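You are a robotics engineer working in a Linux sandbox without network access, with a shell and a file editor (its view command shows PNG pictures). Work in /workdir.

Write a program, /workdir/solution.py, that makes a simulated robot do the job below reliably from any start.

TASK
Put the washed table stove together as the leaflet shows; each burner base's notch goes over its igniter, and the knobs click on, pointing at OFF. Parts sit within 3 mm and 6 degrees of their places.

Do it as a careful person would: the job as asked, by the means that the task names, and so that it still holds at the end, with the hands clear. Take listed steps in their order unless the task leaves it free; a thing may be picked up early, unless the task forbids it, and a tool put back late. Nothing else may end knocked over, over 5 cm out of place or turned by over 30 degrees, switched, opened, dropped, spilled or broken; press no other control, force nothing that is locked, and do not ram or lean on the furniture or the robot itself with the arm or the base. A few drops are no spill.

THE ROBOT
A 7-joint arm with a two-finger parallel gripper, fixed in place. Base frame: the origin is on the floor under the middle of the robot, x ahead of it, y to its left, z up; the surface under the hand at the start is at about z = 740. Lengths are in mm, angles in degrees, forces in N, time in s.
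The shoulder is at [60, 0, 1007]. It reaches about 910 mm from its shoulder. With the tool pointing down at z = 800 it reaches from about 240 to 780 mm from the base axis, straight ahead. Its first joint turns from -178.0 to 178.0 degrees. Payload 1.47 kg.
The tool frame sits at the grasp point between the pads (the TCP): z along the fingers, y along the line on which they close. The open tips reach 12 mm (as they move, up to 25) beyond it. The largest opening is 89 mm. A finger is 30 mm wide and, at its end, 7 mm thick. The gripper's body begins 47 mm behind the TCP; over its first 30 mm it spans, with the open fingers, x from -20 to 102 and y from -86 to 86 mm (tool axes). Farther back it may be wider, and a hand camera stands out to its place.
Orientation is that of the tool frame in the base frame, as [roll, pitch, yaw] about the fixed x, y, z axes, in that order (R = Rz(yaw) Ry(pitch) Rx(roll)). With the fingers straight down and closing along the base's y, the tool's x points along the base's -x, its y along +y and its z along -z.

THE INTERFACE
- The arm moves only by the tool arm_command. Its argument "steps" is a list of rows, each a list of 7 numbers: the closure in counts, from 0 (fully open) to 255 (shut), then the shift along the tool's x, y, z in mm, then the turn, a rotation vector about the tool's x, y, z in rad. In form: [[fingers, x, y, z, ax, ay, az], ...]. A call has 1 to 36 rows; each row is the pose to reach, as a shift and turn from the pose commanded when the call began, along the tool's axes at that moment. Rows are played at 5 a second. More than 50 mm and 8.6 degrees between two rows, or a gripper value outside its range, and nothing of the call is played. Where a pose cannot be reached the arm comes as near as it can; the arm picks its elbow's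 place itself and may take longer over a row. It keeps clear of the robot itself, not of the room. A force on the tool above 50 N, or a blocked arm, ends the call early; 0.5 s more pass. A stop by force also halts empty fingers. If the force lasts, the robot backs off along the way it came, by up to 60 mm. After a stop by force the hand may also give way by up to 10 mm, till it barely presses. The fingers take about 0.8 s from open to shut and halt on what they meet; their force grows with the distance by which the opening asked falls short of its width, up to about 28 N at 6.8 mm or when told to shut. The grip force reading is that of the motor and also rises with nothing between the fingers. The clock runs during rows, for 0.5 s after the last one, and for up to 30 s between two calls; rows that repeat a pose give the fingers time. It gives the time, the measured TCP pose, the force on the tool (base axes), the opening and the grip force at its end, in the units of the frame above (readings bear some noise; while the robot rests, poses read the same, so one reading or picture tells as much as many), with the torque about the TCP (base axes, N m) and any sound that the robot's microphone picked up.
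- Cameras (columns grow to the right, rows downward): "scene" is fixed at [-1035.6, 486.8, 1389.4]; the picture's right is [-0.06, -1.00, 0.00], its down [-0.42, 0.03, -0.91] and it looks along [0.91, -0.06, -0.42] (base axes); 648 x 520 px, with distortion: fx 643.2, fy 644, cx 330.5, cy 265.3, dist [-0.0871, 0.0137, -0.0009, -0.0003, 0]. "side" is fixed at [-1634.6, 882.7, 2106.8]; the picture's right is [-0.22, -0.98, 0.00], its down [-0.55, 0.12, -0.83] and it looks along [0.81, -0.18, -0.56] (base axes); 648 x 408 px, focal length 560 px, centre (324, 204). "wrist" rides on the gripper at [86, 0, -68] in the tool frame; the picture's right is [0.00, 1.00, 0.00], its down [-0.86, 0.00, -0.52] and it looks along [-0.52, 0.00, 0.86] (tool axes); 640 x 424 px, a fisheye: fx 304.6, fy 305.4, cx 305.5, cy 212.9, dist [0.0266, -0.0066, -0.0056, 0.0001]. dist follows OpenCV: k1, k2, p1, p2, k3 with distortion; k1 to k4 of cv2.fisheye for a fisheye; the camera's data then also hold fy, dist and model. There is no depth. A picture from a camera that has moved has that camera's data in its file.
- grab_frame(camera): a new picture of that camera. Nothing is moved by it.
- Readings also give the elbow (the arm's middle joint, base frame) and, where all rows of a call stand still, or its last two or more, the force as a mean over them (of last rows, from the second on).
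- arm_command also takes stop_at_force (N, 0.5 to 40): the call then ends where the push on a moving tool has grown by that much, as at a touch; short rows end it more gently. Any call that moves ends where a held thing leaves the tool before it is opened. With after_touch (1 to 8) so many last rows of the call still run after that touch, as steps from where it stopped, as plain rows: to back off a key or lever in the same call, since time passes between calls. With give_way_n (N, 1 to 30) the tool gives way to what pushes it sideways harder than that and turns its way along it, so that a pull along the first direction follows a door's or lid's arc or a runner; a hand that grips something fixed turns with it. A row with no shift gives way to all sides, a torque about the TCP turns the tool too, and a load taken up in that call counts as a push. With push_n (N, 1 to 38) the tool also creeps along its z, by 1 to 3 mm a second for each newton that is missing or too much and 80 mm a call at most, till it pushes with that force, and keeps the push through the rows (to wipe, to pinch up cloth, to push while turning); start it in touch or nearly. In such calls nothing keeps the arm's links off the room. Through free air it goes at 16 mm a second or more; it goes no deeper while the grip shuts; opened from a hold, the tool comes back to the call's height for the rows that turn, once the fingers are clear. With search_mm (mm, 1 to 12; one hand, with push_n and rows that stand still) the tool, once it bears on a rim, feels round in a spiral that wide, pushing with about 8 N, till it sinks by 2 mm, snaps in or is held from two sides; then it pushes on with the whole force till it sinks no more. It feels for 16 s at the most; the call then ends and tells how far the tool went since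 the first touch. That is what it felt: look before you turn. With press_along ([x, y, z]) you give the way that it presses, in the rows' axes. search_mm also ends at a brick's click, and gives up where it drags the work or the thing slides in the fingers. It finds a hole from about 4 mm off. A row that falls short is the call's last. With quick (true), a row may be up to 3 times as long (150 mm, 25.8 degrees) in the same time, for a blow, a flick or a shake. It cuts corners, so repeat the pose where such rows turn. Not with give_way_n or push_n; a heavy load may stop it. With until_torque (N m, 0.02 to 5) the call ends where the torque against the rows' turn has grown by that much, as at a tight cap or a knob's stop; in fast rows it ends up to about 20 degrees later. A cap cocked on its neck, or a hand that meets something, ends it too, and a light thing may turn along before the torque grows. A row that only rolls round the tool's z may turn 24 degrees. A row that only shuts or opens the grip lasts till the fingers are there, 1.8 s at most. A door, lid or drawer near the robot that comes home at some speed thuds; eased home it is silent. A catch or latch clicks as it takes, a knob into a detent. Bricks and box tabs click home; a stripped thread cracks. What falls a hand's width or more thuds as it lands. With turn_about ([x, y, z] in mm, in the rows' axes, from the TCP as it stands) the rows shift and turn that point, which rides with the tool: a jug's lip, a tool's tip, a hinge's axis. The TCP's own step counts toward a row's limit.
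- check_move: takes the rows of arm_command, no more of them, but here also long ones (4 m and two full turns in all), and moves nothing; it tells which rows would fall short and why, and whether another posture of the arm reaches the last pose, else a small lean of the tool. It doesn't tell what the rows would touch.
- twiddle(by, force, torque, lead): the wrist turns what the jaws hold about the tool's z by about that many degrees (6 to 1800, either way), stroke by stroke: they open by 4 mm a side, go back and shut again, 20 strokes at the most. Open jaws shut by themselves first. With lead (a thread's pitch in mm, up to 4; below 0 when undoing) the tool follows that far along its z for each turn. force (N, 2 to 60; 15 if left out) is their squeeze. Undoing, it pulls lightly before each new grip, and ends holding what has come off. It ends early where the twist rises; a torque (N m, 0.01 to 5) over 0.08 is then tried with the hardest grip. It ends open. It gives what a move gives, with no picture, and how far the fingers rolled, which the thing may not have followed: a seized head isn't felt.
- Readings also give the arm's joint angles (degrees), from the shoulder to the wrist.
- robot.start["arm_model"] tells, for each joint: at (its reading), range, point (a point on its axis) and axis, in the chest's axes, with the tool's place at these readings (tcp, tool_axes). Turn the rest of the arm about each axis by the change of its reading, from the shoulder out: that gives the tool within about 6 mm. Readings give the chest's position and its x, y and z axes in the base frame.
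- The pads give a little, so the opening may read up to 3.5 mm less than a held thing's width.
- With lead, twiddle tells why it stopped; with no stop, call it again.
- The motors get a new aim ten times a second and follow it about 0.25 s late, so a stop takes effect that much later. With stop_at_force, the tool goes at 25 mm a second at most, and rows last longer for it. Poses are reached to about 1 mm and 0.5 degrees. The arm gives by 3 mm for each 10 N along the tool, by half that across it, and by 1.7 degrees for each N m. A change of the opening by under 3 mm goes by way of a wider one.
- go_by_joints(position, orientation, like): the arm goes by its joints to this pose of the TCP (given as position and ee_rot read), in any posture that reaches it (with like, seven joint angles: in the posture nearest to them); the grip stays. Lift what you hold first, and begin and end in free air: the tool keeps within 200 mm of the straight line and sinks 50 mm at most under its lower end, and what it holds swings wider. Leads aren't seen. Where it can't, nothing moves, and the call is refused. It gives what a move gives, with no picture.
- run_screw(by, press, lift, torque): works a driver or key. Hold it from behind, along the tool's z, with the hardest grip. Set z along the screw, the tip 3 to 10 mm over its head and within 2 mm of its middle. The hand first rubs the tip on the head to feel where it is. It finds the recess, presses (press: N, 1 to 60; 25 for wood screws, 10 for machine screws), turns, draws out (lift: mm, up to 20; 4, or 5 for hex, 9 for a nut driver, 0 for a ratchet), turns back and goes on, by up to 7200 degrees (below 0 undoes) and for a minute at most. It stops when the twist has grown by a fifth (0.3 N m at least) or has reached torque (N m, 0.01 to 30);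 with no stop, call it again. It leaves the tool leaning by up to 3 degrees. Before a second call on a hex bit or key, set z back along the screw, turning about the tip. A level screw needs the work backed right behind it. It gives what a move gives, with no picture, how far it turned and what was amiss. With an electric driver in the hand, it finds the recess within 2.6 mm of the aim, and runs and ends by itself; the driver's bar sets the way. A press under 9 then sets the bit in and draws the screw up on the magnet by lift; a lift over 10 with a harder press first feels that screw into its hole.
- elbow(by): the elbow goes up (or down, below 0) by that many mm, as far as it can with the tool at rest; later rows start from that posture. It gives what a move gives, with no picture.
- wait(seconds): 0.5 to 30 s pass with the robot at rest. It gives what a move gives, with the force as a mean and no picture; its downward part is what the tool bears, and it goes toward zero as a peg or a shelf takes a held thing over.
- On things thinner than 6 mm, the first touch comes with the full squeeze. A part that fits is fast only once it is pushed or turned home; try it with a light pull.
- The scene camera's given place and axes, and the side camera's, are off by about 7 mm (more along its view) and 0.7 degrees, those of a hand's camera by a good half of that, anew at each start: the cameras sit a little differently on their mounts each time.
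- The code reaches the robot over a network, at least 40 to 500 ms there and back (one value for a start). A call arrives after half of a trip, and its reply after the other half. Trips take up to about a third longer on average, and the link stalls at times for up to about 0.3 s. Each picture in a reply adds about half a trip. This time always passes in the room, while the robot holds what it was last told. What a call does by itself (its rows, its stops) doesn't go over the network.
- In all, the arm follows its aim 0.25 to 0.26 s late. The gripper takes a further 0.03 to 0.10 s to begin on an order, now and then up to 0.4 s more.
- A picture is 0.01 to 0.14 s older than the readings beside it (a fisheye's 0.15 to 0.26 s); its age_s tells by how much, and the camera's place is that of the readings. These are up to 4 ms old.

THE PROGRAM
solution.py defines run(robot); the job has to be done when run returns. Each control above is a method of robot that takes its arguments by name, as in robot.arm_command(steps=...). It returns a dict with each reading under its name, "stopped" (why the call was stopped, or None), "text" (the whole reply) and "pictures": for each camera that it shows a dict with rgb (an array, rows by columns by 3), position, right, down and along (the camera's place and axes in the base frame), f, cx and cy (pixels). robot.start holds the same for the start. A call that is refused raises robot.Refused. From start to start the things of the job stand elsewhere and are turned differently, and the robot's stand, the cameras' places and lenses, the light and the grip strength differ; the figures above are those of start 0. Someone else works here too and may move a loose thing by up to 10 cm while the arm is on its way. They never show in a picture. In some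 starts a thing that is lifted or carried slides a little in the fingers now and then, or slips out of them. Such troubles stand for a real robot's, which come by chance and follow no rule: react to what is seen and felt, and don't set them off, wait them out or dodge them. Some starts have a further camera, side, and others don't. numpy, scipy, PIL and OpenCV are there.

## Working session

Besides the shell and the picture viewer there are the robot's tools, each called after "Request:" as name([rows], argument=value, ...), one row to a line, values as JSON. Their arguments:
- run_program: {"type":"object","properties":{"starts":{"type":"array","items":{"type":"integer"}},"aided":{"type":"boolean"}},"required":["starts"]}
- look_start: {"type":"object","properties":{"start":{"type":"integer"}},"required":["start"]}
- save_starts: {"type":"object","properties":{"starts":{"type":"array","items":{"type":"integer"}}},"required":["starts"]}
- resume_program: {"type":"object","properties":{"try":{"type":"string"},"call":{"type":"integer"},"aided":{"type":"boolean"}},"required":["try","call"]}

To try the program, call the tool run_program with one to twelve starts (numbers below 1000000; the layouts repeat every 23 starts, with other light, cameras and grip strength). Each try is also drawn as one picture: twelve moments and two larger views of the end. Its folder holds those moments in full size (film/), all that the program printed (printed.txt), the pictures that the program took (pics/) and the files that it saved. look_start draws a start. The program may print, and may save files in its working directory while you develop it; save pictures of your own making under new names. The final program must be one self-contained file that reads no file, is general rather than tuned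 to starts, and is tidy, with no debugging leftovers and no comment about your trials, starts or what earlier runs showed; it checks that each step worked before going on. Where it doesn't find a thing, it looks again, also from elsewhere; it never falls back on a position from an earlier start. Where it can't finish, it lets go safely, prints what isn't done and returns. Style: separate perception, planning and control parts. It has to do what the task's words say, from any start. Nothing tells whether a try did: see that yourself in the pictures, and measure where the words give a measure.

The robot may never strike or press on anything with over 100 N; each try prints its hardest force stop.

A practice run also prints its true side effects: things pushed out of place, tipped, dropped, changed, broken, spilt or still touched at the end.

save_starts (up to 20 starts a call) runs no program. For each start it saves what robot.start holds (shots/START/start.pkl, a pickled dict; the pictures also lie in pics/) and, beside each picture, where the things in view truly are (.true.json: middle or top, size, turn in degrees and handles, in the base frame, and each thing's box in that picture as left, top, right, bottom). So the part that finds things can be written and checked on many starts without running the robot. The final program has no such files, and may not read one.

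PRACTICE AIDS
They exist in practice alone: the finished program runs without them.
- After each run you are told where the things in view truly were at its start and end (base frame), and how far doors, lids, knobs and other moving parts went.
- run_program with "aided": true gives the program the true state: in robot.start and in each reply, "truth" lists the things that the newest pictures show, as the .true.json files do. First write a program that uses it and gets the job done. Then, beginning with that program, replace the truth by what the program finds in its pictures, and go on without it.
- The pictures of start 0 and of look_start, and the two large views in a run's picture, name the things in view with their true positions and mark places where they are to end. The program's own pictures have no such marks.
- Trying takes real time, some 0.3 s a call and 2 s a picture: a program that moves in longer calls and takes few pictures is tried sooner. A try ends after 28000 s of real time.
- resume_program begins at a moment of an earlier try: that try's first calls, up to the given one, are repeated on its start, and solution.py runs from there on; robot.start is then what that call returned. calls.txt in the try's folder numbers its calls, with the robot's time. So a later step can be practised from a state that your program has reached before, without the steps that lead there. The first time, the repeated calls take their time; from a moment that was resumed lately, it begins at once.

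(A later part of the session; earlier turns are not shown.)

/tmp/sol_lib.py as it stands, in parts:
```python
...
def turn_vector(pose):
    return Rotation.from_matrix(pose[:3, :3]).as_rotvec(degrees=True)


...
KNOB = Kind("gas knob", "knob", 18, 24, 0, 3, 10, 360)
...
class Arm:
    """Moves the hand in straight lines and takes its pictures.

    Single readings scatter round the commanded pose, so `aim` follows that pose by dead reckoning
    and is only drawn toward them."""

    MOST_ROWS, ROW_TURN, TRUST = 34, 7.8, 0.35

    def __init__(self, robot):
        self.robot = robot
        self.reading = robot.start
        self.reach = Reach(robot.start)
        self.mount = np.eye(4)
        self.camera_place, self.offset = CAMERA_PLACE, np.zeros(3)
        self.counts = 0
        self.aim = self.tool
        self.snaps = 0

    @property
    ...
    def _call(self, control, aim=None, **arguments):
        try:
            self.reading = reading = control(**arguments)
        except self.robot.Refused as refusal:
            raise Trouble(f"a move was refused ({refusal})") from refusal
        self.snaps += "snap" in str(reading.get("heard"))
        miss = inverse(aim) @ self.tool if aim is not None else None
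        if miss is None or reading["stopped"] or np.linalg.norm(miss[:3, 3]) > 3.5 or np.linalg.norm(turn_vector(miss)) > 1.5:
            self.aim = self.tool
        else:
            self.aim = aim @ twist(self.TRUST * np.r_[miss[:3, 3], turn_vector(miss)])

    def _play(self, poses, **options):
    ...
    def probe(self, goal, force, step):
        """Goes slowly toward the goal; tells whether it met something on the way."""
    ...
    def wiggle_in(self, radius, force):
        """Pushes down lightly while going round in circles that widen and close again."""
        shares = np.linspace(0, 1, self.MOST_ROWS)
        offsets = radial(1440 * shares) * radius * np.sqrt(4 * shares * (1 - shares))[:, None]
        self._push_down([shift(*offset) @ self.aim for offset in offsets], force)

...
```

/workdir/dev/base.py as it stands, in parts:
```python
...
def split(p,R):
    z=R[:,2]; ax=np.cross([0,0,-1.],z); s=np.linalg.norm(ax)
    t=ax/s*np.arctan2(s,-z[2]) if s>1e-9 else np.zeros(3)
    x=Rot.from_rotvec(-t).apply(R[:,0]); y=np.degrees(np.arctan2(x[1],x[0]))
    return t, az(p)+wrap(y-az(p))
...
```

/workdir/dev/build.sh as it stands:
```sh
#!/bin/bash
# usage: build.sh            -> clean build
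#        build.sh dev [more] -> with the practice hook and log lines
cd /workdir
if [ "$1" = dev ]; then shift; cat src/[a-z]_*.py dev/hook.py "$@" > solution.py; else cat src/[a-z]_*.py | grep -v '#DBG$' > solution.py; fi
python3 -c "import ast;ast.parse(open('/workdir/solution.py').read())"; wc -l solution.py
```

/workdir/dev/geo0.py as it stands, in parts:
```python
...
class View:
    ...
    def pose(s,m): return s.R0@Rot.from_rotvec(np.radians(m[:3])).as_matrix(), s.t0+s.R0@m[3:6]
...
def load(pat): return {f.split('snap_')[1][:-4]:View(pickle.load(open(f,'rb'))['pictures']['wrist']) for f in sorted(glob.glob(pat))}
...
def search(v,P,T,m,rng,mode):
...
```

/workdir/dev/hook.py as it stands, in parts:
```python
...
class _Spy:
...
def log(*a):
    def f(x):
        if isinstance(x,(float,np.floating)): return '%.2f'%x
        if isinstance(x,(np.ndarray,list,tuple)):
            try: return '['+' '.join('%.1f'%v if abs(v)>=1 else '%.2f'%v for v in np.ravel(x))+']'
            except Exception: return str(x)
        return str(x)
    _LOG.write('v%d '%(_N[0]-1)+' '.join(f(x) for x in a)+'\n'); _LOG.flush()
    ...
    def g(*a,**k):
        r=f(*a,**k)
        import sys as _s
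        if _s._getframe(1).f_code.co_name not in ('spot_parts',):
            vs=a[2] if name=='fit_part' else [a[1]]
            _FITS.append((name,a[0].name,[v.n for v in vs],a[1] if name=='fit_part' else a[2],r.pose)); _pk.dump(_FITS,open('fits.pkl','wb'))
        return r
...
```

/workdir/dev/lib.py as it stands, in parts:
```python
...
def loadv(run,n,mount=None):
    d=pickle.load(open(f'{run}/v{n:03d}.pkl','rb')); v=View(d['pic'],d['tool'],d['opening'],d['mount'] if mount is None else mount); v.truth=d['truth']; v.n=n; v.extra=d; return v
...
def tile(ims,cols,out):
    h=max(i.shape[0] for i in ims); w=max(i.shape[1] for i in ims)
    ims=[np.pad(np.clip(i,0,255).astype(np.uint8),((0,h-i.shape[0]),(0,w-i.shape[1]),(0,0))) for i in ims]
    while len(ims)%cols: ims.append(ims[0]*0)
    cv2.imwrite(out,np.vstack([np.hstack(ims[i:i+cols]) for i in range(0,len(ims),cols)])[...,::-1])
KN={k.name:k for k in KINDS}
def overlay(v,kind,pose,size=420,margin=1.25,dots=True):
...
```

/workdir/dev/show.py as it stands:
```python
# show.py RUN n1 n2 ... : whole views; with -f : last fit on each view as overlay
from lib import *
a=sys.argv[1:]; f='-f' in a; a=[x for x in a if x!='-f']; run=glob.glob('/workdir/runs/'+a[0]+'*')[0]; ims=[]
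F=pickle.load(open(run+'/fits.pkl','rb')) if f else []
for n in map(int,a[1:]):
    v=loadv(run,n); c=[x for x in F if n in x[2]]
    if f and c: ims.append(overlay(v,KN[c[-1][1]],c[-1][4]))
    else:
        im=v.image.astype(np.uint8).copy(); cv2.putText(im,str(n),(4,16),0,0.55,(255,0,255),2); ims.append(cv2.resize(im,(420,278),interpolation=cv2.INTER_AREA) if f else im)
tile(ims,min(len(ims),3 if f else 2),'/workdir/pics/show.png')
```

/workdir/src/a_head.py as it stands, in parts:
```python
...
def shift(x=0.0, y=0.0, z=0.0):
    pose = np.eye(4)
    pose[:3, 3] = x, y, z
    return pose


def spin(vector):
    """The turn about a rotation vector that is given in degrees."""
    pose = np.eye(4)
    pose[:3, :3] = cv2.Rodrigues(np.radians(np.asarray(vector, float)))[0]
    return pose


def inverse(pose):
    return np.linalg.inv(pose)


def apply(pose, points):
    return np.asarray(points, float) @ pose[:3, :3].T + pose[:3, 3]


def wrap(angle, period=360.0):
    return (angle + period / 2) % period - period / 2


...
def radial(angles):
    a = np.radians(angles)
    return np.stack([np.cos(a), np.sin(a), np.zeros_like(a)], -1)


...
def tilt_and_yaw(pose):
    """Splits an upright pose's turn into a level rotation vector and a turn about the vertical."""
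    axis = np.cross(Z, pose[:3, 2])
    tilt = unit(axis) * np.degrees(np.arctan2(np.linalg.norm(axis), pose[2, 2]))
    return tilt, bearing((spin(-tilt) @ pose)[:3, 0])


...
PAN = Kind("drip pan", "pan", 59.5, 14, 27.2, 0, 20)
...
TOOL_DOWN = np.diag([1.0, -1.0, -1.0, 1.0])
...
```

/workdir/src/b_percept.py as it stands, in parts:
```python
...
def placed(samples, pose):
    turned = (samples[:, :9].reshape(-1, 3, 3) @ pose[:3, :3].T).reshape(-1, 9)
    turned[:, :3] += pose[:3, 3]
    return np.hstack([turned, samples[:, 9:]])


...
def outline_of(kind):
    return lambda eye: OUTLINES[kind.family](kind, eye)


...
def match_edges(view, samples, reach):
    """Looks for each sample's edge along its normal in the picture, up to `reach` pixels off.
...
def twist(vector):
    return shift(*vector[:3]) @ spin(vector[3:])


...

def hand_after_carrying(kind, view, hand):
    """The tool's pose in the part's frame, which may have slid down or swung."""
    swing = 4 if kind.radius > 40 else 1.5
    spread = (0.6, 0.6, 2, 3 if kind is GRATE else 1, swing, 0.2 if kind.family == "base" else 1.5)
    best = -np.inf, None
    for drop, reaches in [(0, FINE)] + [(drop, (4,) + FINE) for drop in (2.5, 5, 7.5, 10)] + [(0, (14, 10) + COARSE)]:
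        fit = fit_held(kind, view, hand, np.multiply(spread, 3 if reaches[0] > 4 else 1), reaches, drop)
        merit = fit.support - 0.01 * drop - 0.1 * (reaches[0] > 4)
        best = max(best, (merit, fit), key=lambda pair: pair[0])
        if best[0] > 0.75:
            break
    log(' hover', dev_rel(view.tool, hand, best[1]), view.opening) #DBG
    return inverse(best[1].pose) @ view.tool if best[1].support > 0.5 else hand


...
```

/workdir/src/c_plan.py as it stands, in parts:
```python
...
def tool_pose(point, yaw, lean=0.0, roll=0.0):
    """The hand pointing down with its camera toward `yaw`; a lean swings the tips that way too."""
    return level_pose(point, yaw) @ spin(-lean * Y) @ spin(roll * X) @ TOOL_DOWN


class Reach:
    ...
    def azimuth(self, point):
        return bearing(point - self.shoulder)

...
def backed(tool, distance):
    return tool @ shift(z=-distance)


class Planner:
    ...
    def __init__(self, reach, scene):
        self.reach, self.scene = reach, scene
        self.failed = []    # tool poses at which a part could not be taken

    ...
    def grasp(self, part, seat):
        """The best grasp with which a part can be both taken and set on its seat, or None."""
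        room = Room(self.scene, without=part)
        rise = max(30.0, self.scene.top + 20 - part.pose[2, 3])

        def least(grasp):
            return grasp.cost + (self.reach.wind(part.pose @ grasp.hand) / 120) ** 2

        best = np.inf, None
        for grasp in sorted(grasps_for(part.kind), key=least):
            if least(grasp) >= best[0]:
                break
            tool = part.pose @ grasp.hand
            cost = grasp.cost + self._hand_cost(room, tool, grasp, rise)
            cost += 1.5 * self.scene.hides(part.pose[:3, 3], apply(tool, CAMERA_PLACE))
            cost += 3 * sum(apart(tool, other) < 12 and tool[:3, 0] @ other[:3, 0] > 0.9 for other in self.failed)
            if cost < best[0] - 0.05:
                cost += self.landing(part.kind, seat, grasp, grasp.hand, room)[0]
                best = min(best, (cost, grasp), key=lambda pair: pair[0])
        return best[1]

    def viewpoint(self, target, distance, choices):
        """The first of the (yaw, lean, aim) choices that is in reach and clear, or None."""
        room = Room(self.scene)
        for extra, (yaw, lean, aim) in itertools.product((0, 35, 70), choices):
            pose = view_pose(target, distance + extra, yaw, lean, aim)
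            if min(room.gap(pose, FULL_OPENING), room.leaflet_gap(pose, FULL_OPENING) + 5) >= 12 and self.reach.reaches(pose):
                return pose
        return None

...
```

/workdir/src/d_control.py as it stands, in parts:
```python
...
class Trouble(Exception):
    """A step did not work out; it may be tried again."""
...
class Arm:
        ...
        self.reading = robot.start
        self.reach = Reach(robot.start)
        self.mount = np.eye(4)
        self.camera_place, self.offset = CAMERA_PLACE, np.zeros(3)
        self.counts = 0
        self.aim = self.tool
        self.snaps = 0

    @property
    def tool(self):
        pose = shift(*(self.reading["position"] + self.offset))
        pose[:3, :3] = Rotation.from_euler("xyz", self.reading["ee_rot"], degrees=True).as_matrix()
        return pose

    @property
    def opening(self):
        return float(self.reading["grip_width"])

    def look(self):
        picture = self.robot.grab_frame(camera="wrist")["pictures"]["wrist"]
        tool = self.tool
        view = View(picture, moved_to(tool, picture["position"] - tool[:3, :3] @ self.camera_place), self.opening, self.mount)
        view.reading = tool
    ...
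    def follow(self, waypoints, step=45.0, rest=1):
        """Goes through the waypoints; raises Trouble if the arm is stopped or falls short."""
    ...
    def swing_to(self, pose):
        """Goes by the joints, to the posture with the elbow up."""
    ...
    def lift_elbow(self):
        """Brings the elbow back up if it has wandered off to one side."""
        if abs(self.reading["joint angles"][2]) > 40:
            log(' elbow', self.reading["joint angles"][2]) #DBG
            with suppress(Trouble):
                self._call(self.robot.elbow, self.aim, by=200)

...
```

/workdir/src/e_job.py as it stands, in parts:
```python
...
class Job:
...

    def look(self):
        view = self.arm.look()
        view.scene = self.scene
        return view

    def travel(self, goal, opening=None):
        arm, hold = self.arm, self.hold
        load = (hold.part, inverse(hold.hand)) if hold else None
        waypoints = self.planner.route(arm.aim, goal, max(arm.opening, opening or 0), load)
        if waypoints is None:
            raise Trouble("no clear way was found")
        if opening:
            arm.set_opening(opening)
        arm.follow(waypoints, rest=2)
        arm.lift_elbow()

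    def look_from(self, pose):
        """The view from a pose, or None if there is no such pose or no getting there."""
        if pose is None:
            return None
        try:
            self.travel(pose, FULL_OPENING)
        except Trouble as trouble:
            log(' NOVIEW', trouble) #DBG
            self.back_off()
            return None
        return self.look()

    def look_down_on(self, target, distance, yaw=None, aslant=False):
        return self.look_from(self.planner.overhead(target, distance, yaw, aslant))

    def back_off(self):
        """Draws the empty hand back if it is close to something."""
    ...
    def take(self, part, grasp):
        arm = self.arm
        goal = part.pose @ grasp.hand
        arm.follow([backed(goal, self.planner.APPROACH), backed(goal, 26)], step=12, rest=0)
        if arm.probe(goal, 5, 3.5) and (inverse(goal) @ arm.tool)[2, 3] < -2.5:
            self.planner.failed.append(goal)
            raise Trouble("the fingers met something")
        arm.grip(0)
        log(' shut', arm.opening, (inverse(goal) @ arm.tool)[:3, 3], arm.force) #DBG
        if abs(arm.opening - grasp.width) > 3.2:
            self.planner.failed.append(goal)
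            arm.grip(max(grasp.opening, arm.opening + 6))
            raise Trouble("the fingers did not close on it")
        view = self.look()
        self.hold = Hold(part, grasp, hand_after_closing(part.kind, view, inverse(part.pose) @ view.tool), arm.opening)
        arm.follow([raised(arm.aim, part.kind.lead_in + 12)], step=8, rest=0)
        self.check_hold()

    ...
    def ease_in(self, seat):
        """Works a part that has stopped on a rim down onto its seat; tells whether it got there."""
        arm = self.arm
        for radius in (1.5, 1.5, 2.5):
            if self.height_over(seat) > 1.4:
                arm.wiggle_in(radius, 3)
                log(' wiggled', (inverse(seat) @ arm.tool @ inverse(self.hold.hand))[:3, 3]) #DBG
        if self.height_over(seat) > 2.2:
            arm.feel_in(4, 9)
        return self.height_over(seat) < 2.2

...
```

```bash
cd /workdir; cat > dev/sub.py <<'E'
def sub(p, pairs):
    p='/workdir/src/'+p; s=open(p).read()
    for a,b in pairs:
        assert s.count(a)==1,(p,a,s.count(a))
        s=s.replace(a,b)
    open(p,'w').write(s)
E
cd dev; python3 - <<'E'
from sub import sub
sub('d_control.py',[('''    def look(self):
''','''    @property
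    def roll(self):
        """How far the upper arm has rolled from the posture with the elbow up."""
        return abs(self.reading["joint angles"][2])

    def look(self):
'''),
('if abs(self.reading["joint angles"][2]) > 40:','if self.roll > 40:')])
sub('c_plan.py',[("self.failed = []    # tool poses at which a part could not be taken","self.tried = []     # tool poses of earlier grasps; a second attempt avoids them"),
("for other in self.failed)","for other in self.tried)"),
('''    def viewpoint(self''','''    def perch(self, azimuth):
        """A pose high above the table, with the upper arm upright so that it can roll on the spot."""
        return tool_pose((*(self.reach.shoulder + self.EASY_REACH * radial(azimuth))[:2], self.scene.table + 360), azimuth)

    def viewpoint(self''')])
sub('e_job.py',[('''            self.planner.failed.append(goal)
            raise Trouble("the fingers met''','''            raise Trouble("the fingers met'''),
('''            self.planner.failed.append(goal)
''',''),
('''        goal = part.pose @ grasp.hand
        arm.follow([backed(goal, self''','''        goal = part.pose @ grasp.hand
        self.planner.tried.append(goal)
        arm.follow([backed(goal, self'''),
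('''    def travel(self, goal, opening=None):
        arm, hold = self.arm, self.hold
''','''    def go_clear_to(self, goal, opening=None):
        arm, hold = self.arm, self.hold
'''),
('''        arm.follow(waypoints, rest=2)
        arm.lift_elbow()
''','''        arm.follow(waypoints, rest=2)

    def unroll(self):
        """Brings the arm back to its usual posture; rolled over, its first joint is soon at its end."""
        arm = self.arm
        perch = self.planner.perch(arm.reach.azimuth(arm.aim[:3, 3]))
        with suppress(Trouble):
            self.go_clear_to(perch)
        if arm.tool[2, 3] > perch[2, 3] - 40:
            with suppress(Trouble):
                arm.swing_to(perch)
        log(' UNROLL', arm.reading["joint angles"]) #DBG

    def travel(self, goal, opening=None):
        if self.arm.roll > 90 and not self.hold:
            self.unroll()
        self.go_clear_to(goal, opening)
        self.arm.lift_elbow()
''')])
E
cd ..; dev/build.sh dev; grep -B12 -A8 -m1 "check False" runs/021_start4/log.txt | cut -c1-190; cd dev; python3 show.py 021_start4 37 38 39 40
```

```text
2006 solution.py
v36  hover rel(-1.85 0.18 -0.54 | -0.5 -15.8 -0.0 s0.81 v0.79) 44.80
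v36  down [0.19 -0.58 10.4] [0.60 -0.40 1.1] {}
v36  wiggled [0.18 -0.63 10.2]
v36  wiggled [0.18 -0.63 10.2]
v36  wiggled [0.18 -0.63 10.1]
v36  feel opped in row 3: it sank and bears again, or is held from two sides; the commanded pose is now the measured one
v37  hover rel(0.05 -0.00 -2.12 | 0.3 -14.3 -0.1 s0.80 v0.79) 44.80
v37  down [-0.09 -0.90 10.9] [0.80 1.0 0.20] {}
v37  wiggled [0.08 -0.86 10.7]
v37  wiggled [0.08 -0.86 10.7]
v37  wiggled [-0.10 -0.84 10.4]
v37  feel opped in row 3: it sank and bears again, or is held from two sides; the commanded pose is now the measured one
v39  check False [0.40 0.01 7.0] 12.22 4.76 0.94 err(-0.4 0.8 -0.6 y-1 t12.2/14)
v40  check False [0.79 0.44 7.4] 14.50 4.85 0.93 err(-0.6 0.6 -0.3 y-1 t14.5/14)
v41  marks [0.05 -0.11 0.00] 0.02 0.79 0.91
v41  TROUBLE it is not seated
v41 == small burner base 1 402.30 12
v42  first err(-0.0 0.4 -0.1 y-2 t14.3/14) 0.97
v43  second err(-0.5 0.7 0.1 y-1 t14.3/14) 0.91 1.00 z 78.79 cost 0.00 14 wind -4.64
v44  second err(-0.5 0.7 -0.0 y-1 t14.2/14) 0.91 1.00 z 78.68 cost 0.00 14 wind -4.06
v44  shut 44.90 [-0.49 -0.14 -1.2] [0.12 -0.01 0.31]
```

View /workdir/pics/show.png

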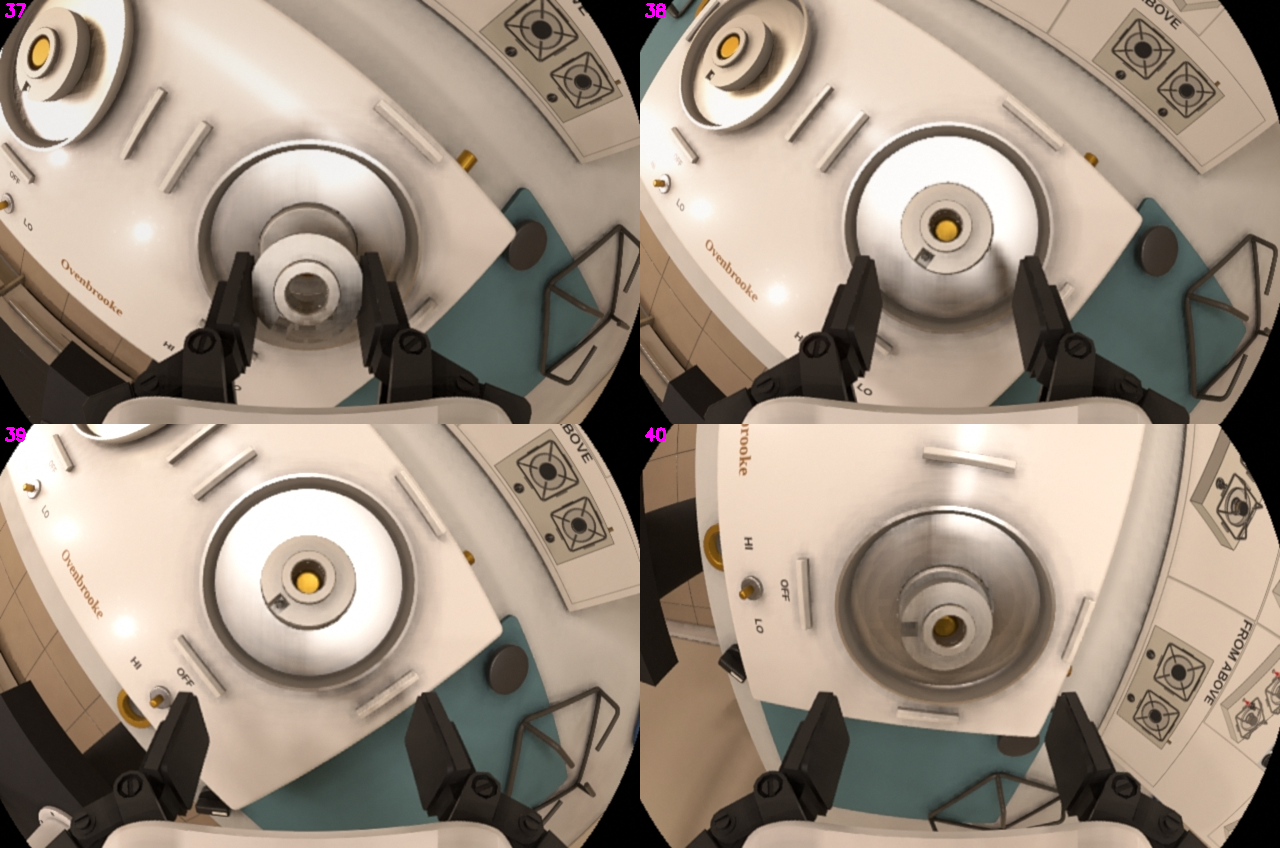

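```bash
cd /workdir; sed -n '/== small burner base 1/,/== large flame/p' runs/021_start4/log.txt | cut -c1-170 | sed -n '1,11p;33,50p'; echo; sed -n '/== drip pan 1/,/== large burner b/p' runs/021_start9/log.txt | cut -c1-170; cd dev; python3 show.py 021_start4 -f 32 33 34 35 36 37
```

```text
v31 == small burner base 1 233.20 12
v32  first err(-0.4 1.2 0.3 y-0 t0.2/0) 1.00
v33  second err(-0.5 1.3 0.6 y-0 t0.0/0) 0.92 1.00 z 8.00 cost 0.34 14 wind -125.40
v33  shut 45.50 [-0.01 0.62 0.49] [-0.11 -0.23 -0.03]
v34  closed rel(0.18 0.84 0.04 | -0.0 0.3 -0.0 s0.88 v0.80)
v35  hover rel(0.20 -0.30 -0.43 | 0.3 0.5 0.0 s0.59 v0.78) 44.80
v35  down [-0.22 0.06 12.2] [0.00 -0.70 -0.40] {}
v35  wiggled [-0.26 0.10 12.2]
v35  wiggled [-0.49 0.03 11.9]
v35  wiggled [-0.02 -1.3 11.1]
v35  feel opped in row 3: it sank and bears again, or is held from two sides; the commanded pose is now the measured one
v45  closed rel(-0.17 -0.11 -0.10 | -0.0 -0.1 -0.5 s0.90 v0.79)
v46  hover rel(0.10 -0.43 1.15 | 0.1 0.3 0.0 s0.77 v0.81) 44.90
v46  down [-0.36 -0.09 11.9] [-0.80 0.00 -0.20] {}
v46  wiggled [0.34 0.31 -1.2]
v48  check True [0.06 0.77 -0.37] 0.57 -0.23 0.91 err(-0.4 0.7 -0.8 y-0 t0.6/0)
v48 == large flame ring 0 444.20 12

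v18 == drip pan 1 115.50 12
v19  first err(0.9 -0.5 -0.1 y-0 t1.0/0) 0.98
v20  second err(1.0 -0.4 -0.0 y0 t0.0/0) 0.95 1.00 z 7.98 cost 0.00 10 wind 0.00
v20  shut 6.10 [2.4 0.52 -0.52] [-0.09 0.12 0.15]
v21  closed rel(2.59 0.73 0.26 | -0.1 0.2 1.3 s0.90 v0.82)
v22  hover rel(-0.03 0.03 0.23 | 0.0 -0.2 0.0 s0.83 v0.82) 6.10
v22  down [-1.2 -2.7 0.02] [0.80 0.10 1.4] {}
v24  check False [-0.99 -1.9 3.0] 3.53 -0.00 0.79 err(1.2 0.1 -0.0 y0 t3.5/3)
v25  check False [-1.0 -1.9 3.0] 3.46 -0.00 0.79 err(1.2 0.1 -0.0 y0 t3.5/3)
v26  marks [0.53 -0.20 -0.00] 0.05 0.89 1.00
v26  TROUBLE it is not seated
v26 == drip pan 1 155.80 12
v27  first err(1.1 -0.1 0.1 y-0 t2.9/3) 0.91
v28  second err(1.1 -0.3 0.2 y-0 t3.4/3) 0.78 1.00 z 69.17 cost 0.00 10 wind 3.22
v28  shut 4.00 [-0.03 1.0 -0.08] [-0.05 -0.19 0.21]
v29  closed rel(-0.65 1.14 -0.59 | -0.5 0.1 0.3 s0.74 v0.80)
v30  hover rel(-0.10 -0.19 0.02 | 0.4 0.1 0.1 s0.87 v0.80) 4.00
v30  down [0.68 0.36 -0.47] [-2.0 1.6 0.30] {}
v32  check True [0.16 -0.39 -0.25] 0.13 0.00 0.79 err(0.9 -0.5 -0.2 y0 t0.1/0)
v33  marks [0.23 0.08 -0.00] -0.00 0.93 1.00
v33 == large burner base 0 188.80 12
```

View /workdir/pics/show.png

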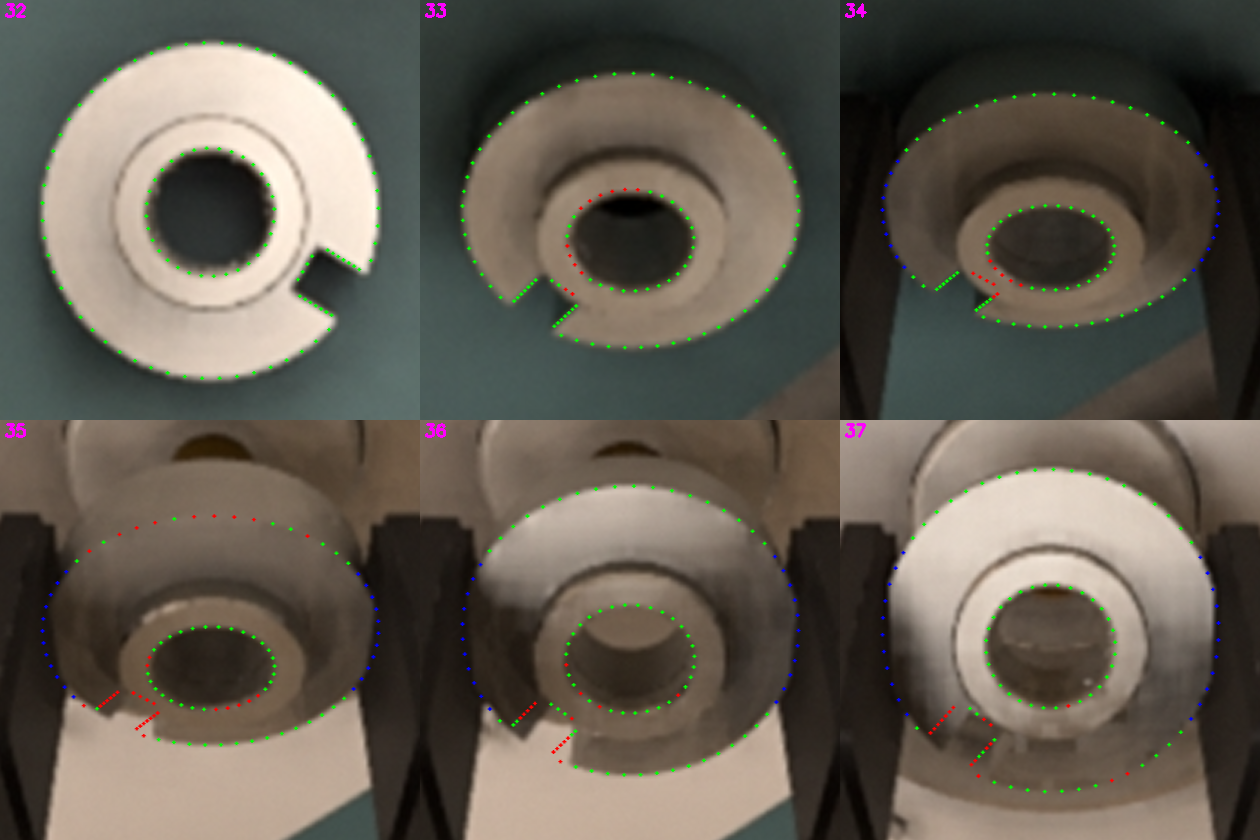

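```bash
cd /workdir/dev; grep -E "^v2[012] " ../runs/021_start9/texts.txt | cut -c1-110; grep -E "== gas knob 1" -A9 ../runs/021_start24/log.txt | cut -c1-150;  cat > t19.py <<'E'
from lib import *
for run in sorted(glob.glob('../runs/01[78]_*')+glob.glob('../runs/02*')):
    F=pickle.load(open(run+'/fits.pkl','rb'))
    hov=[int(l.split()[0][1:]) for l in open(run+'/log.txt') if ' hover ' in l]
    for n in hov:
        fs=[f for f in F if f[0]=='fit_held' and f[2]==[n] and 'base' in f[1]]
        if not fs: continue
        k=KN[fs[0][1]]; v=loadv(run,n); hand=fs[0][3]
        hand=hand_after_carrying(k,v,hand); pose=v.tool@inverse(hand)
        t=[t for t in v.truth if t['name']==k.name]
        err=wrap(t[0]['yaw']-90-tilt_and_yaw(pose)[1]) if t else np.nan
        sc=[]
        for d in np.arange(-20,21,2.):
            p=pose@spin(Z*d); S=placed(outline_of(k)(apply(inverse(p),v.eye)),p)[-14:]
            off,_,seen,found=match_edges(v,S,1.5); g=found&seen&(abs(off)<1.2)
            sc.append(g.sum())
        print(run[-11:],n,k.name[:5],'true %+.0f'%err,''.join('%x'%s if i!=10 else '[%x]'%s for i,s in enumerate(sc)),'rel yaw %.0f'%tilt_and_yaw(inverse(hand@TOOL_DOWN))[1])
E
python3 t19.py
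```

```text
v20 rows 3 {} | time_s: 127.6 | position: [586.8, -93.5, 804.2] | ee_rot: [180.0, 0.2, -10.0] | wrist_force: [
v20 rows 9 {'stop_at_force': 5} | time_s: 130.1 | position: [590.8, -93.4, 779.7] | ee_rot: [180.0, 0.2, -10.0
v20 rows 3 {} | time_s: 131.7 | position: [590.6, -93.4, 779.8] | ee_rot: [-179.9, -0.3, -10.0] | wrist_force:
v21 rows 4 {} | time_s: 133.5 | position: [589.8, -92.1, 810.7] | ee_rot: [179.9, -0.1, -10.0] | wrist_force: 
v21 rows 13 {} | time_s: 137.3 | position: [480.9, 297.2, 874.2] | ee_rot: [-179.7, -0.1, 36.2] | wrist_force:
v22 rows 2 {} | time_s: 138.7 | position: [484.2, 291.1, 860.8] | ee_rot: [180.0, -0.4, 36.2] | wrist_force: [
v22 rows 26 {'stop_at_force': 3} | time_s: 144.4 | position: [483.7, 290.5, 837.9] | ee_rot: [-179.7, -0.6, 36
v22 rows 3 {} | time_s: 145.9 | position: [483.7, 290.0, 838.0] | ee_rot: [179.9, -0.3, 36.1] | wrist_force: [
v22 rows 6 {} | time_s: 147.8 | position: [482.3, 289.7, 879.9] | ee_rot: [179.9, -0.4, 36.1] | wrist_force: [
v81 == gas knob 1 553.00 13
v82  first err(-0.8 1.3 -1.3 y-0 t0.8/0) 0.97
v83  second err(-0.5 1.2 -0.2 y1 t0.0/0) 0.94 1.00 z -0.01 cost 2.50 14 wind 21.35
v83  shut 34.80 [-1.1 -0.67 -0.10] [0.06 -0.18 -0.16]
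v84  closed rel(-0.00 0.00 -0.00 | -0.0 -0.0 -0.0 s0.00 v0.00)
v84  hover rel(-0.00 0.00 -0.00 | -0.0 -0.0 -0.0 s0.00 v0.00) 34.80
v85  hover rel(-0.56 -0.65 -0.60 | -0.1 -1.9 -0.9 s0.92 v0.81) 34.80
v85  down [1.7 0.99 10.8] [0.20 0.40 0.60] {}
v85  wiggled [0.81 2.0 10.8] {}
v85  feel ard: snap | stopped in row 3: it sank and bears again, or is held from two sides; the commanded pose is now the measured one
017_start20 29 large true -0 2546322120[e]5513200730 rel yaw 170
017_start20 35 small true +0 5334321130[8]0443324314 rel yaw -170
/017_start5 29 large true +0 0340350000[e]0322101350 rel yaw 30
/017_start5 36 small true -0 2731001527[9]4221334356 rel yaw -150
017_start57 29 large true +0 0341012000[e]1000000340 rel yaw 40
017_start57 35 small true +0 3233223226[b]3121100044 rel yaw 150
017_start60 29 large true +0 1463525274[e]3232444441 rel yaw -140
017_start60 35 small true -0 9523443357[c]7300001215 rel yaw 170
018_start15 30 large true +0 0341201200[e]2000020441 rel yaw 40
018_start15 36 small true +0 3624542a57[9]685aa57754 rel yaw -150
018_start17 29 large true +0 18a6521342[e]6432253462 rel yaw 140
018_start17 40 small true -0 3252265557[c]3322241255 rel yaw 150
018_start18 29 large true +0 2555323211[e]6511120452 rel yaw 40
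018_start18 35 small true +0 5636685566[d]6588a88798 rel yaw -160
018_start20 34 large true +0 1341020100[e]0011001430 rel yaw 40
018_start20 40 small true +0 4112232322[9]0432344434 rel yaw -170
018_start21 29 large true -0 1310001000[a]1000110441 rel yaw -60
018_start21 35 small true -0 3000004533[e]7000000252 rel yaw 150
018_start22 29 large true +0 0340010000[e]0010000431 rel yaw 30
018_start22 35 small true -0 3513444124[7]4222343442 rel yaw -150
020_start24 38 large true -0 1440121121[d]0220012240 rel yaw 50
020_start24 44 small true -0 5342330036[d]6000000024 rel yaw 159
021_start10 35 large true +0 0446200033[b]6210005511 rel yaw -150
021_start10 41 small true -0 2310000312[7]6231131046 rel yaw -170
021_start12 29 large true +0 0342133132[d]6315352451 rel yaw 120
021_start12 35 small true -0 5753213333[9]3653565478 rel yaw -160
021_start13 29 large true -0 1341011100[e]0001000431 rel yaw 40
021_start13 35 small true -0 6422222441[e]1221341223 rel yaw -160
021_start16 29 large true +1 0464544474[c]0134315712 rel yaw 171
021_start16 35 small true +0 4992456777[7]6540000472 rel yaw 150
021_start19 32 large true +1 1241211100[e]0111000340 rel yaw 40
021_start19 38 small true +0 3125532430[a]2343004524 rel yaw 160
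021_start24 29 large true +3 0037202100[2]a502100132 rel yaw 50
021_start24 35 small true -0 4234540046[c]6000000035 rel yaw 160
/021_start3 29 large true +1 1440222220[a]1210002122 rel yaw 50
/021_start3 35 small true +0 a534333663[a]6302201463 rel yaw 150
/021_start4 29 large true -2 2432113111[d]2101111431 rel yaw 39
/021_start4 35 small true +7 1014522345[1]15b8124333 rel yaw 140
/021_start4 36 small true +9 3245222102[4]428c412012 rel yaw 140
/021_start4 37 small true +8 1244422302[3]431d232100 rel yaw 140
/021_start4 46 small true -0 4001242202[9]0010334224 rel yaw -180
/021_start6 29 large true +1 1466432324[d]5542345642 rel yaw -150
/021_start6 35 small true +0 3111134655[e]5001111462 rel yaw 151
/021_start7 29 large true +0 2341111210[e]0110122431 rel yaw 40
/021_start7 35 small true -0 5330121000[8]3010131653 rel yaw 180
/021_start8 31 large true +0 1453450364[e]3433144541 rel yaw -140
/021_start8 37 small true -0 3221220012[7]8000000111 rel yaw -70
/021_start9 37 large true +0 2343202020[e]1121002342 rel yaw 40
/021_start9 43 small true +0 3001111018[e]4022002324 rel yaw 140
```

```bash
cd /workdir/dev; python3 - <<'E'
from sub import sub
sub('d_control.py',[('''    and is only drawn toward them."""

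    MOST_ROWS, ROW_TURN, TRUST = 34, 7.8, 0.35
''','''    and is only drawn toward them, the more so the greater its variance `doubt` has grown."""

    MOST_ROWS, ROW_TURN, DRIFT = 34, 7.8, 0.008
'''),
('''        self.aim = self.tool
        self.snaps = 0
''','''        self.aim, self.doubt = self.tool, 1.0
        self.snaps = 0
'''),
('''        if miss is None or reading["stopped"] or np.linalg.norm(miss[:3, 3]) > 3.5 or np.linalg.norm(turn_vector(miss)) > 1.5:
            self.aim = self.tool
        else:
            self.aim = aim @ twist(self.TRUST * np.r_[miss[:3, 3], turn_vector(miss)])
''','''        if miss is None or reading["stopped"] or np.linalg.norm(miss[:3, 3]) > 7 or np.linalg.norm(turn_vector(miss)) > 1.5:
            self.aim, self.doubt = self.tool, 2.0
            return
        way = np.linalg.norm(aim[:3, 3] - self.aim[:3, 3])
        self.doubt += (self.DRIFT * way) ** 2 + 0.15
        trust = self.doubt / (self.doubt + 1 + way / 150)
        self.aim = aim @ twist(np.r_[trust * miss[:3, 3], 0.35 * turn_vector(miss)])
        self.doubt *= 1 - trust
''')])
sub('b_percept.py',[('''def hand_after_carrying(kind, view, hand):
    """The tool's pose in the part's frame, which may have slid down or swung."""
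''','''def turned_in_hand(kind, view, pose):
    """The held part turned to where the sides of its notch or stripe show, if they have clearly moved."""
    def share(turn):
        turned = pose @ spin(Z * turn)
        samples = outline_of(kind)(apply(inverse(turned), view.eye))
        sides = samples[np.abs(samples[:, 3]) > 0.9999]
        offsets, _, _, found = match_edges(view, placed(sides[np.abs(sides[:, 1]) < 4], turned), 1.5)
        return (found & (np.abs(offsets) < 1.2)).mean()

    shares = {turn: share(turn) for turn in range(-24, 25)}
    turn = max(shares, key=lambda turn: shares[turn] - 0.005 * abs(turn))
    log(' turned', turn, shares[turn], shares[0]) #DBG
    return pose @ spin(Z * turn) if shares[turn] > max(0.55, shares[0] + 0.33 + 0.005 * abs(turn)) else pose


def hand_after_carrying(kind, view, hand):
    """The tool's pose in the part's frame, which may have slid down, swung or turned."""
'''),
('''    return inverse(best[1].pose) @ view.tool if best[1].support > 0.5 else hand
''','''    pose = best[1].pose if best[1].support > 0.5 else view.tool @ inverse(hand)
    return inverse(turned_in_hand(kind, view, pose) if kind.period == 360 else pose) @ view.tool
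''')])
E
cat > t19.py <<'E'
from lib import *
import sol_lib
for run in sorted(glob.glob('../runs/01[78]_*')+glob.glob('../runs/02*')):
    F=pickle.load(open(run+'/fits.pkl','rb'))
    hov=[int(l.split()[0][1:]) for l in open(run+'/log.txt') if ' hover ' in l]
    out=[]
    for n in hov:
        fs=[f for f in F if f[0]=='fit_held' and f[2]==[n] and ('base' in f[1] or 'knob' in f[1])]
        if not fs: continue
        k=KN[fs[0][1]]; v=loadv(run,n); hand=fs[0][3]; res=[]
        for d in (0,5,-9,14):
            pose=v.tool@inverse(hand_after_carrying(k,v,spin(Z*d)@hand))
            t=[t for t in v.truth if t['name']==k.name]
            if not t: continue
            t=min(t,key=lambda t:np.linalg.norm(t['centre']-pose[:3,3]))
            res.append('%+.0f'%wrap(t['yaw']+(90 if k is KNOB else -90)-tilt_and_yaw(pose)[1]))
        out.append(k.name[0]+('%d'%v.opening if k is KNOB else '')+':'+','.join(res))
    print(run[-11:],'  '.join(out))
E
time python3 t19.py
```

```text
017_start20 l:-0,-0,-0,-1  s:+0,+1,+0,+14
/017_start5 l:+0,+0,+0,+1  s:-0,+5,-1,-1  g12:-0,+2,-1,+1  g12:+0,+2,-0,+2
017_start57 l:+0,+0,-1,-1  s:+0,+2,+0,+0  g12:+0,+3,-1,+1  g12:-0,+2,-1,+1
017_start60 l:+0,+0,-1,-1  s:-0,-0,-1,-0  g12:+0,+2,-0,+2  g11:+1,+3,+1,+2
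018_start15 l:+0,+0,+0,+0  s:+0,+5,-9,+5  g12:+0,+3,-1,+2  g11:+0,+2,-0,+1
018_start17 l:+0,+0,+0,+14  s:-0,-0,-0,-0  g12:-0,+2,-0,+1  g34:-0,+4,-8,+5
018_start18 l:+0,+0,-1,+0  s:+0,+0,-9,-1  g11:-0,+2,-3,-1  g35:-1,+3,-9,+4
018_start20 l:+0,+1,+0,+1  s:+0,+0,+0,+0  g34:+1,+5,-6,+3  g12:+0,+3,-1,+1
018_start21 l:-0,-0,-1,-0  s:-0,-0,-0,-0  g12:+0,+3,-0,+1  g12:-0,+2,-1,+1
018_start22 l:+0,+0,+0,+0  s:-0,-3,-3,-3  g12:-1,+2,-1,+2  g35:-1,+3,-4,+3
020_start24 l:-0,+1,-1,+0  s:-0,-0,-0,-0  g12:-0,+2,-3,+2
021_start10 l:+0,-1,-1,-0  s:-0,-0,-9,+14
021_start12 l:+0,+0,-1,-1  s:-0,-0,-1,-0  g35:+1,+4,-7,+3  g11:-0,+2,-4,+1
021_start13 l:-0,-0,-1,+1  s:-0,+1,-1,+1  g11:-0,+2,-1,+1  g34:-0,+5,-9,+14  g34:-1,+3,-8,+2
021_start16 l:+1,+2,+1,+1  s:+0,+5,+1,+14  g12:+0,+3,-8,+1  g12:+0,+3,-0,+1
021_start19 l:+1,-0,-0,-0  s:+0,-1,-1,+14  g11:-0,+2,-1,+2  g12:-0,+2,-1,+1
021_start24 l:+1,+1,+1,+17  s:-0,+1,-0,-0  g12:-0,+2,-1,+0  g34:-2,+3,-11,+12  g34:-2,+0,-10,+4
/021_start3 l:+1,+1,+1,+1  s:+0,-1,-1,+0  g12:+0,+2,-1,+3  g12:+0,+4,-5,+1
/021_start4 l:-2,+2,-0,+1  s:+1,+1,-2,+1  s:+1,+1,+0,+1  s:+1,-1,+0,+1  s:-0,+1,+1,+2  g11:-1,+1,-3,-0  g11:-1,+1,-2,+0
/021_start6 l:+1,+1,-0,+2  s:+0,+0,+0,+0  g12:-0,+2,-1,+1  g12:-1,+2,-2,+1
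/021_start7 l:+0,+0,-1,+0  s:-0,-1,-1,-1  g12:-1,+2,-2,+2  g12:-0,+3,-1,+1
/021_start8 l:+0,+1,-1,+0  s:-0,+5,-9,+14  g35:+2,+6,-5,+4  g35:+1,+5,-6,+4
/021_start9 l:+0,+1,+0,+0  s:+0,+1,+0,+0  g35:-1,+3,-2,+4  g12:+0,+3,-1,+2
real	0m47.170s
user	0m46.701s
sys	0m0.436s
```

```bash
cd /workdir/dev; python3 - <<'E'
from sub import sub
sub('b_percept.py',[('swing, 0.2 if kind.family == "base" else 1.5)','swing, {"base": 0.2, "knob": 6}.get(kind.family, 1.5))')])
E
sed -i "s/('base' in f\[1\] or 'knob' in f\[1\])/'knob' in f[1]/" t19.py; python3 t19.py | cut -c12- | tr '\n' ' '
```

```text
   g12:-0,-0,-1,-0  g12:+0,+1,-0,+1  g12:+0,+0,-0,+0  g12:-0,+0,-2,-0  g12:+1,+1,+0,+1  g11:+1,+1,+1,+1  g12:+0,+0,-2,+1  g11:+0,+0,-0,+1  g12:-0,+0,-0,+0  g34:-2,-0,-5,+4  g11:-0,-0,-1,-0  g35:+0,+1,-3,+5  g34:+1,+1,+0,+2  g12:+0,+0,-0,+1  g12:+0,+0,+0,+0  g12:-0,+0,-0,+1  g12:-1,+1,-1,+1  g35:-1,+0,-2,+1  g12:-0,+0,-0,+1    g35:+0,+1,-1,+1  g11:-0,-0,-1,+0  g11:-0,+1,-1,-0  g34:-0,+5,-9,+14  g34:-3,-0,-4,+1  g12:+0,+1,-5,+1  g12:+0,+1,+0,+1  g11:-0,+0,-0,+0  g12:-0,+0,-0,+1  g12:-0,-0,-1,-0  g34:-2,+3,-11,+12  g34:-4,-2,-5,-0  g12:+0,+0,-1,+1  g12:+0,+0,-0,+1  g11:-1,-1,-2,-1  g11:-1,-1,-2,-1  g12:-0,-0,-1,-0  g12:-1,-1,-1,-0  g12:-1,-1,-2,-1  g12:-0,-0,-0,+0  g35:+1,+1,-0,+0  g35:+1,+2,+1,+3  g35:-1,+1,+0,+2  g12:+0,+1,-0,+1 
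```

```bash
cd /workdir/dev; cat > t20.py <<'E'
from lib import *
ims=[]
for run in sorted(glob.glob('../runs/01[78]_*')+glob.glob('../runs/02*')):
    F=pickle.load(open(run+'/fits.pkl','rb'))
    L=open(run+'/log.txt').read().split('\n')
    for i,l in enumerate(L):
        if ' hover ' not in l or not 33<float(l.split()[-1])<36 : continue
        n=int(l.split()[0][1:]); fs=[f for f in F if f[0]=='fit_held' and f[2]==[n] and 'knob' in f[1]]
        if not fs or 's0.00' in l: continue
        v=loadv(run,n); pose=v.tool@inverse(hand_after_carrying(KNOB,v,fs[0][3])); ims.append(overlay(v,KNOB,pose,300))
        t=min([t for t in v.truth if t['name']==KNOB.name],key=lambda t:np.linalg.norm(t['centre']-pose[:3,3]))
        print(run[-11:],n,'fit err %.1f'%wrap(t['yaw']+90-tilt_and_yaw(pose)[1]),'true vs tool %.1f'%wrap(t['yaw']+90-tilt_and_yaw(v.tool@TOOL_DOWN)[1],90),'prior vs tool %.1f'%wrap(tilt_and_yaw(fs[0][3]@TOOL_DOWN)[1],90),[x[4:60] for x in L[i:i+7] if 'check' in x])
tile(ims,4,'../pics/show.png')
E
python3 t20.py
```

```text
018_start17 88 fit err -1.8 true vs tool -0.6 prior vs tool 0.7 [' check True [0.20 -0.18 0.08] 0.35 0.09 1.00 err(1.8 0.7', ' check True [-1.3 -0.11 -0.87] 0.77 0.00 0.89 err(1.0 1.']
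018_start18 83 fit err 0.2 true vs tool -0.6 prior vs tool -0.3 [' check True [0.20 -0.31 -0.03] 0.64 -0.90 0.98 err(0.2 0']
018_start20 84 fit err 0.8 true vs tool 0.3 prior vs tool 1.2 [' check True [-0.08 0.15 -0.42] 0.37 0.79 1.00 err(0.7 0.']
018_start22 89 fit err -1.3 true vs tool 29.1 prior vs tool -29.9 [' check True [0.15 -0.02 -0.38] 0.94 -1.18 0.92 err(0.7 0', ' check True [-0.03 -0.40 -1.1] 2.05 -0.00 0.69 err(1.4 1']
021_start12 78 fit err 0.0 true vs tool -29.4 prior vs tool 30.3 [' check True [-0.27 -0.03 -0.24] 0.41 1.01 1.00 err(-0.4 ']
021_start13 84 fit err -3.0 true vs tool -0.1 prior vs tool -0.2 [' check True [0.01 -0.02 -0.16] 0.68 -0.73 0.93 err(0.4 1', ' check True [-0.48 -0.05 -0.63] 0.59 -0.00 0.86 err(0.4 ']
021_start24 85 fit err -3.6 true vs tool 38.7 prior vs tool -40.2 [' check True [-0.65 0.04 0.05] 0.57 -2.28 0.88 err(-0.8 0']
/021_start8 80 fit err 0.7 true vs tool -8.4 prior vs tool 10.8 [' check True [-0.25 -0.16 0.03] 0.23 1.11 1.00 err(-1.4 0']
/021_start8 86 fit err 1.4 true vs tool 0.9 prior vs tool 0.1 [' check True [-0.07 0.08 -0.21] 0.15 0.73 1.00 err(-1.0 0']
/021_start9 85 fit err -1.4 true vs tool -40.2 prior vs tool 39.2 [' check True [-0.41 -0.56 -0.53] 0.29 -1.23 0.96 err(1.3 ']
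```

View /workdir/pics/show.png

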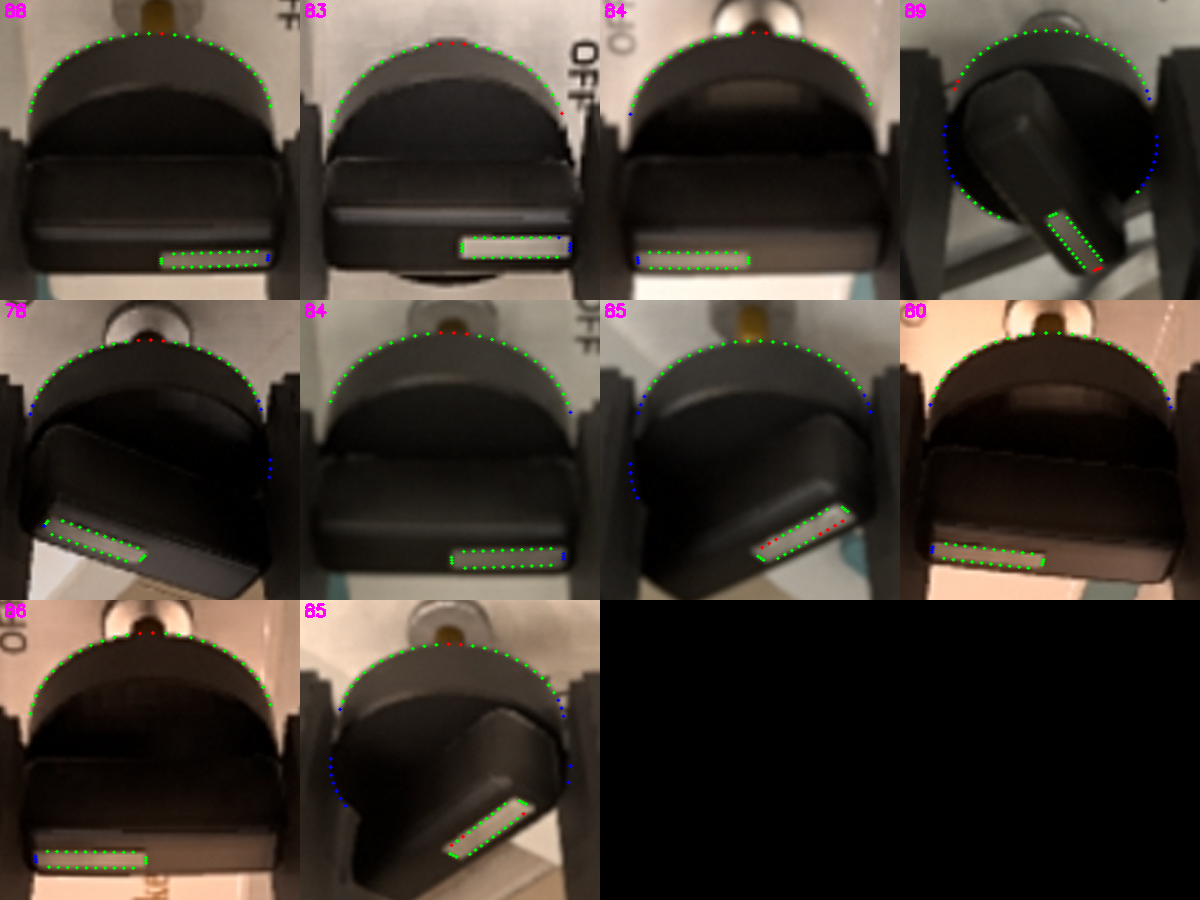

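```bash
cd /workdir/dev; python3 - <<'E'
from sub import sub
sub('b_percept.py',[('"knob": 6}','"knob": 3}')])
sub('e_job.py',[('''        for radius in (1.5, 1.5, 2.5):
''','''        # A pan that lies on a rim tilts in the fingers, so only its miss to the side tells of that.
        miss = seat[:3, 3] - (arm.tool @ inverse(self.hold.hand))[:3, 3]
        if self.hold.part.kind is PAN and np.linalg.norm(miss[:2]) > 1.5:
            arm.probe(shift(*(0.7 * miss[:2]), 0.3) @ arm.aim, 5, 0.6)
            arm.wiggle_in(1.2, 3)
        for radius in (1.5, 1.5, 2.5):
''')])
E
cd ..; dev/build.sh dev; cat > dev/score.py <<'E'
import sys,glob,re,numpy as np
D=[];S=[]
for run in sorted(r for p in sys.argv[1:] for r in glob.glob('/workdir/runs/'+p+'*')):
    try: L=open(run+'/log.txt').read().split('\n')
    except Exception: continue
    ev=[l[:110] for l in L if re.search('TROUB|lost|gone|round|EVERY|NOVIEW|check False|UNROLL',l)]
    print(run.split('/')[-1]); [print('   ',e) for e in ev]
    for l in L:
        m=re.search(r' down \[(.*?)\]',l)
        if m: D.append([float(x) for x in m[1].split()][:2])
        m=re.search(r' shut \S+ \[(.*?)\]',l)
        if m: S.append([float(x) for x in m[1].split()][:2])
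for n,A in (('down',D),('shut',S)):
    r=np.linalg.norm(A,axis=1); print(n,len(r),'median %.2f p90 %.2f p98 %.2f'%tuple(np.percentile(r,(50,90,98))))
E
python3 dev/score.py 018 021 | tail -2; rm -rf runs/00*/v*.pkl runs/01[0-6]*/v*.pkl
```

```text
2031 solution.py
down 216 median 0.61 p90 1.25 p98 2.79
shut 230 median 0.61 p90 1.32 p98 2.11
```

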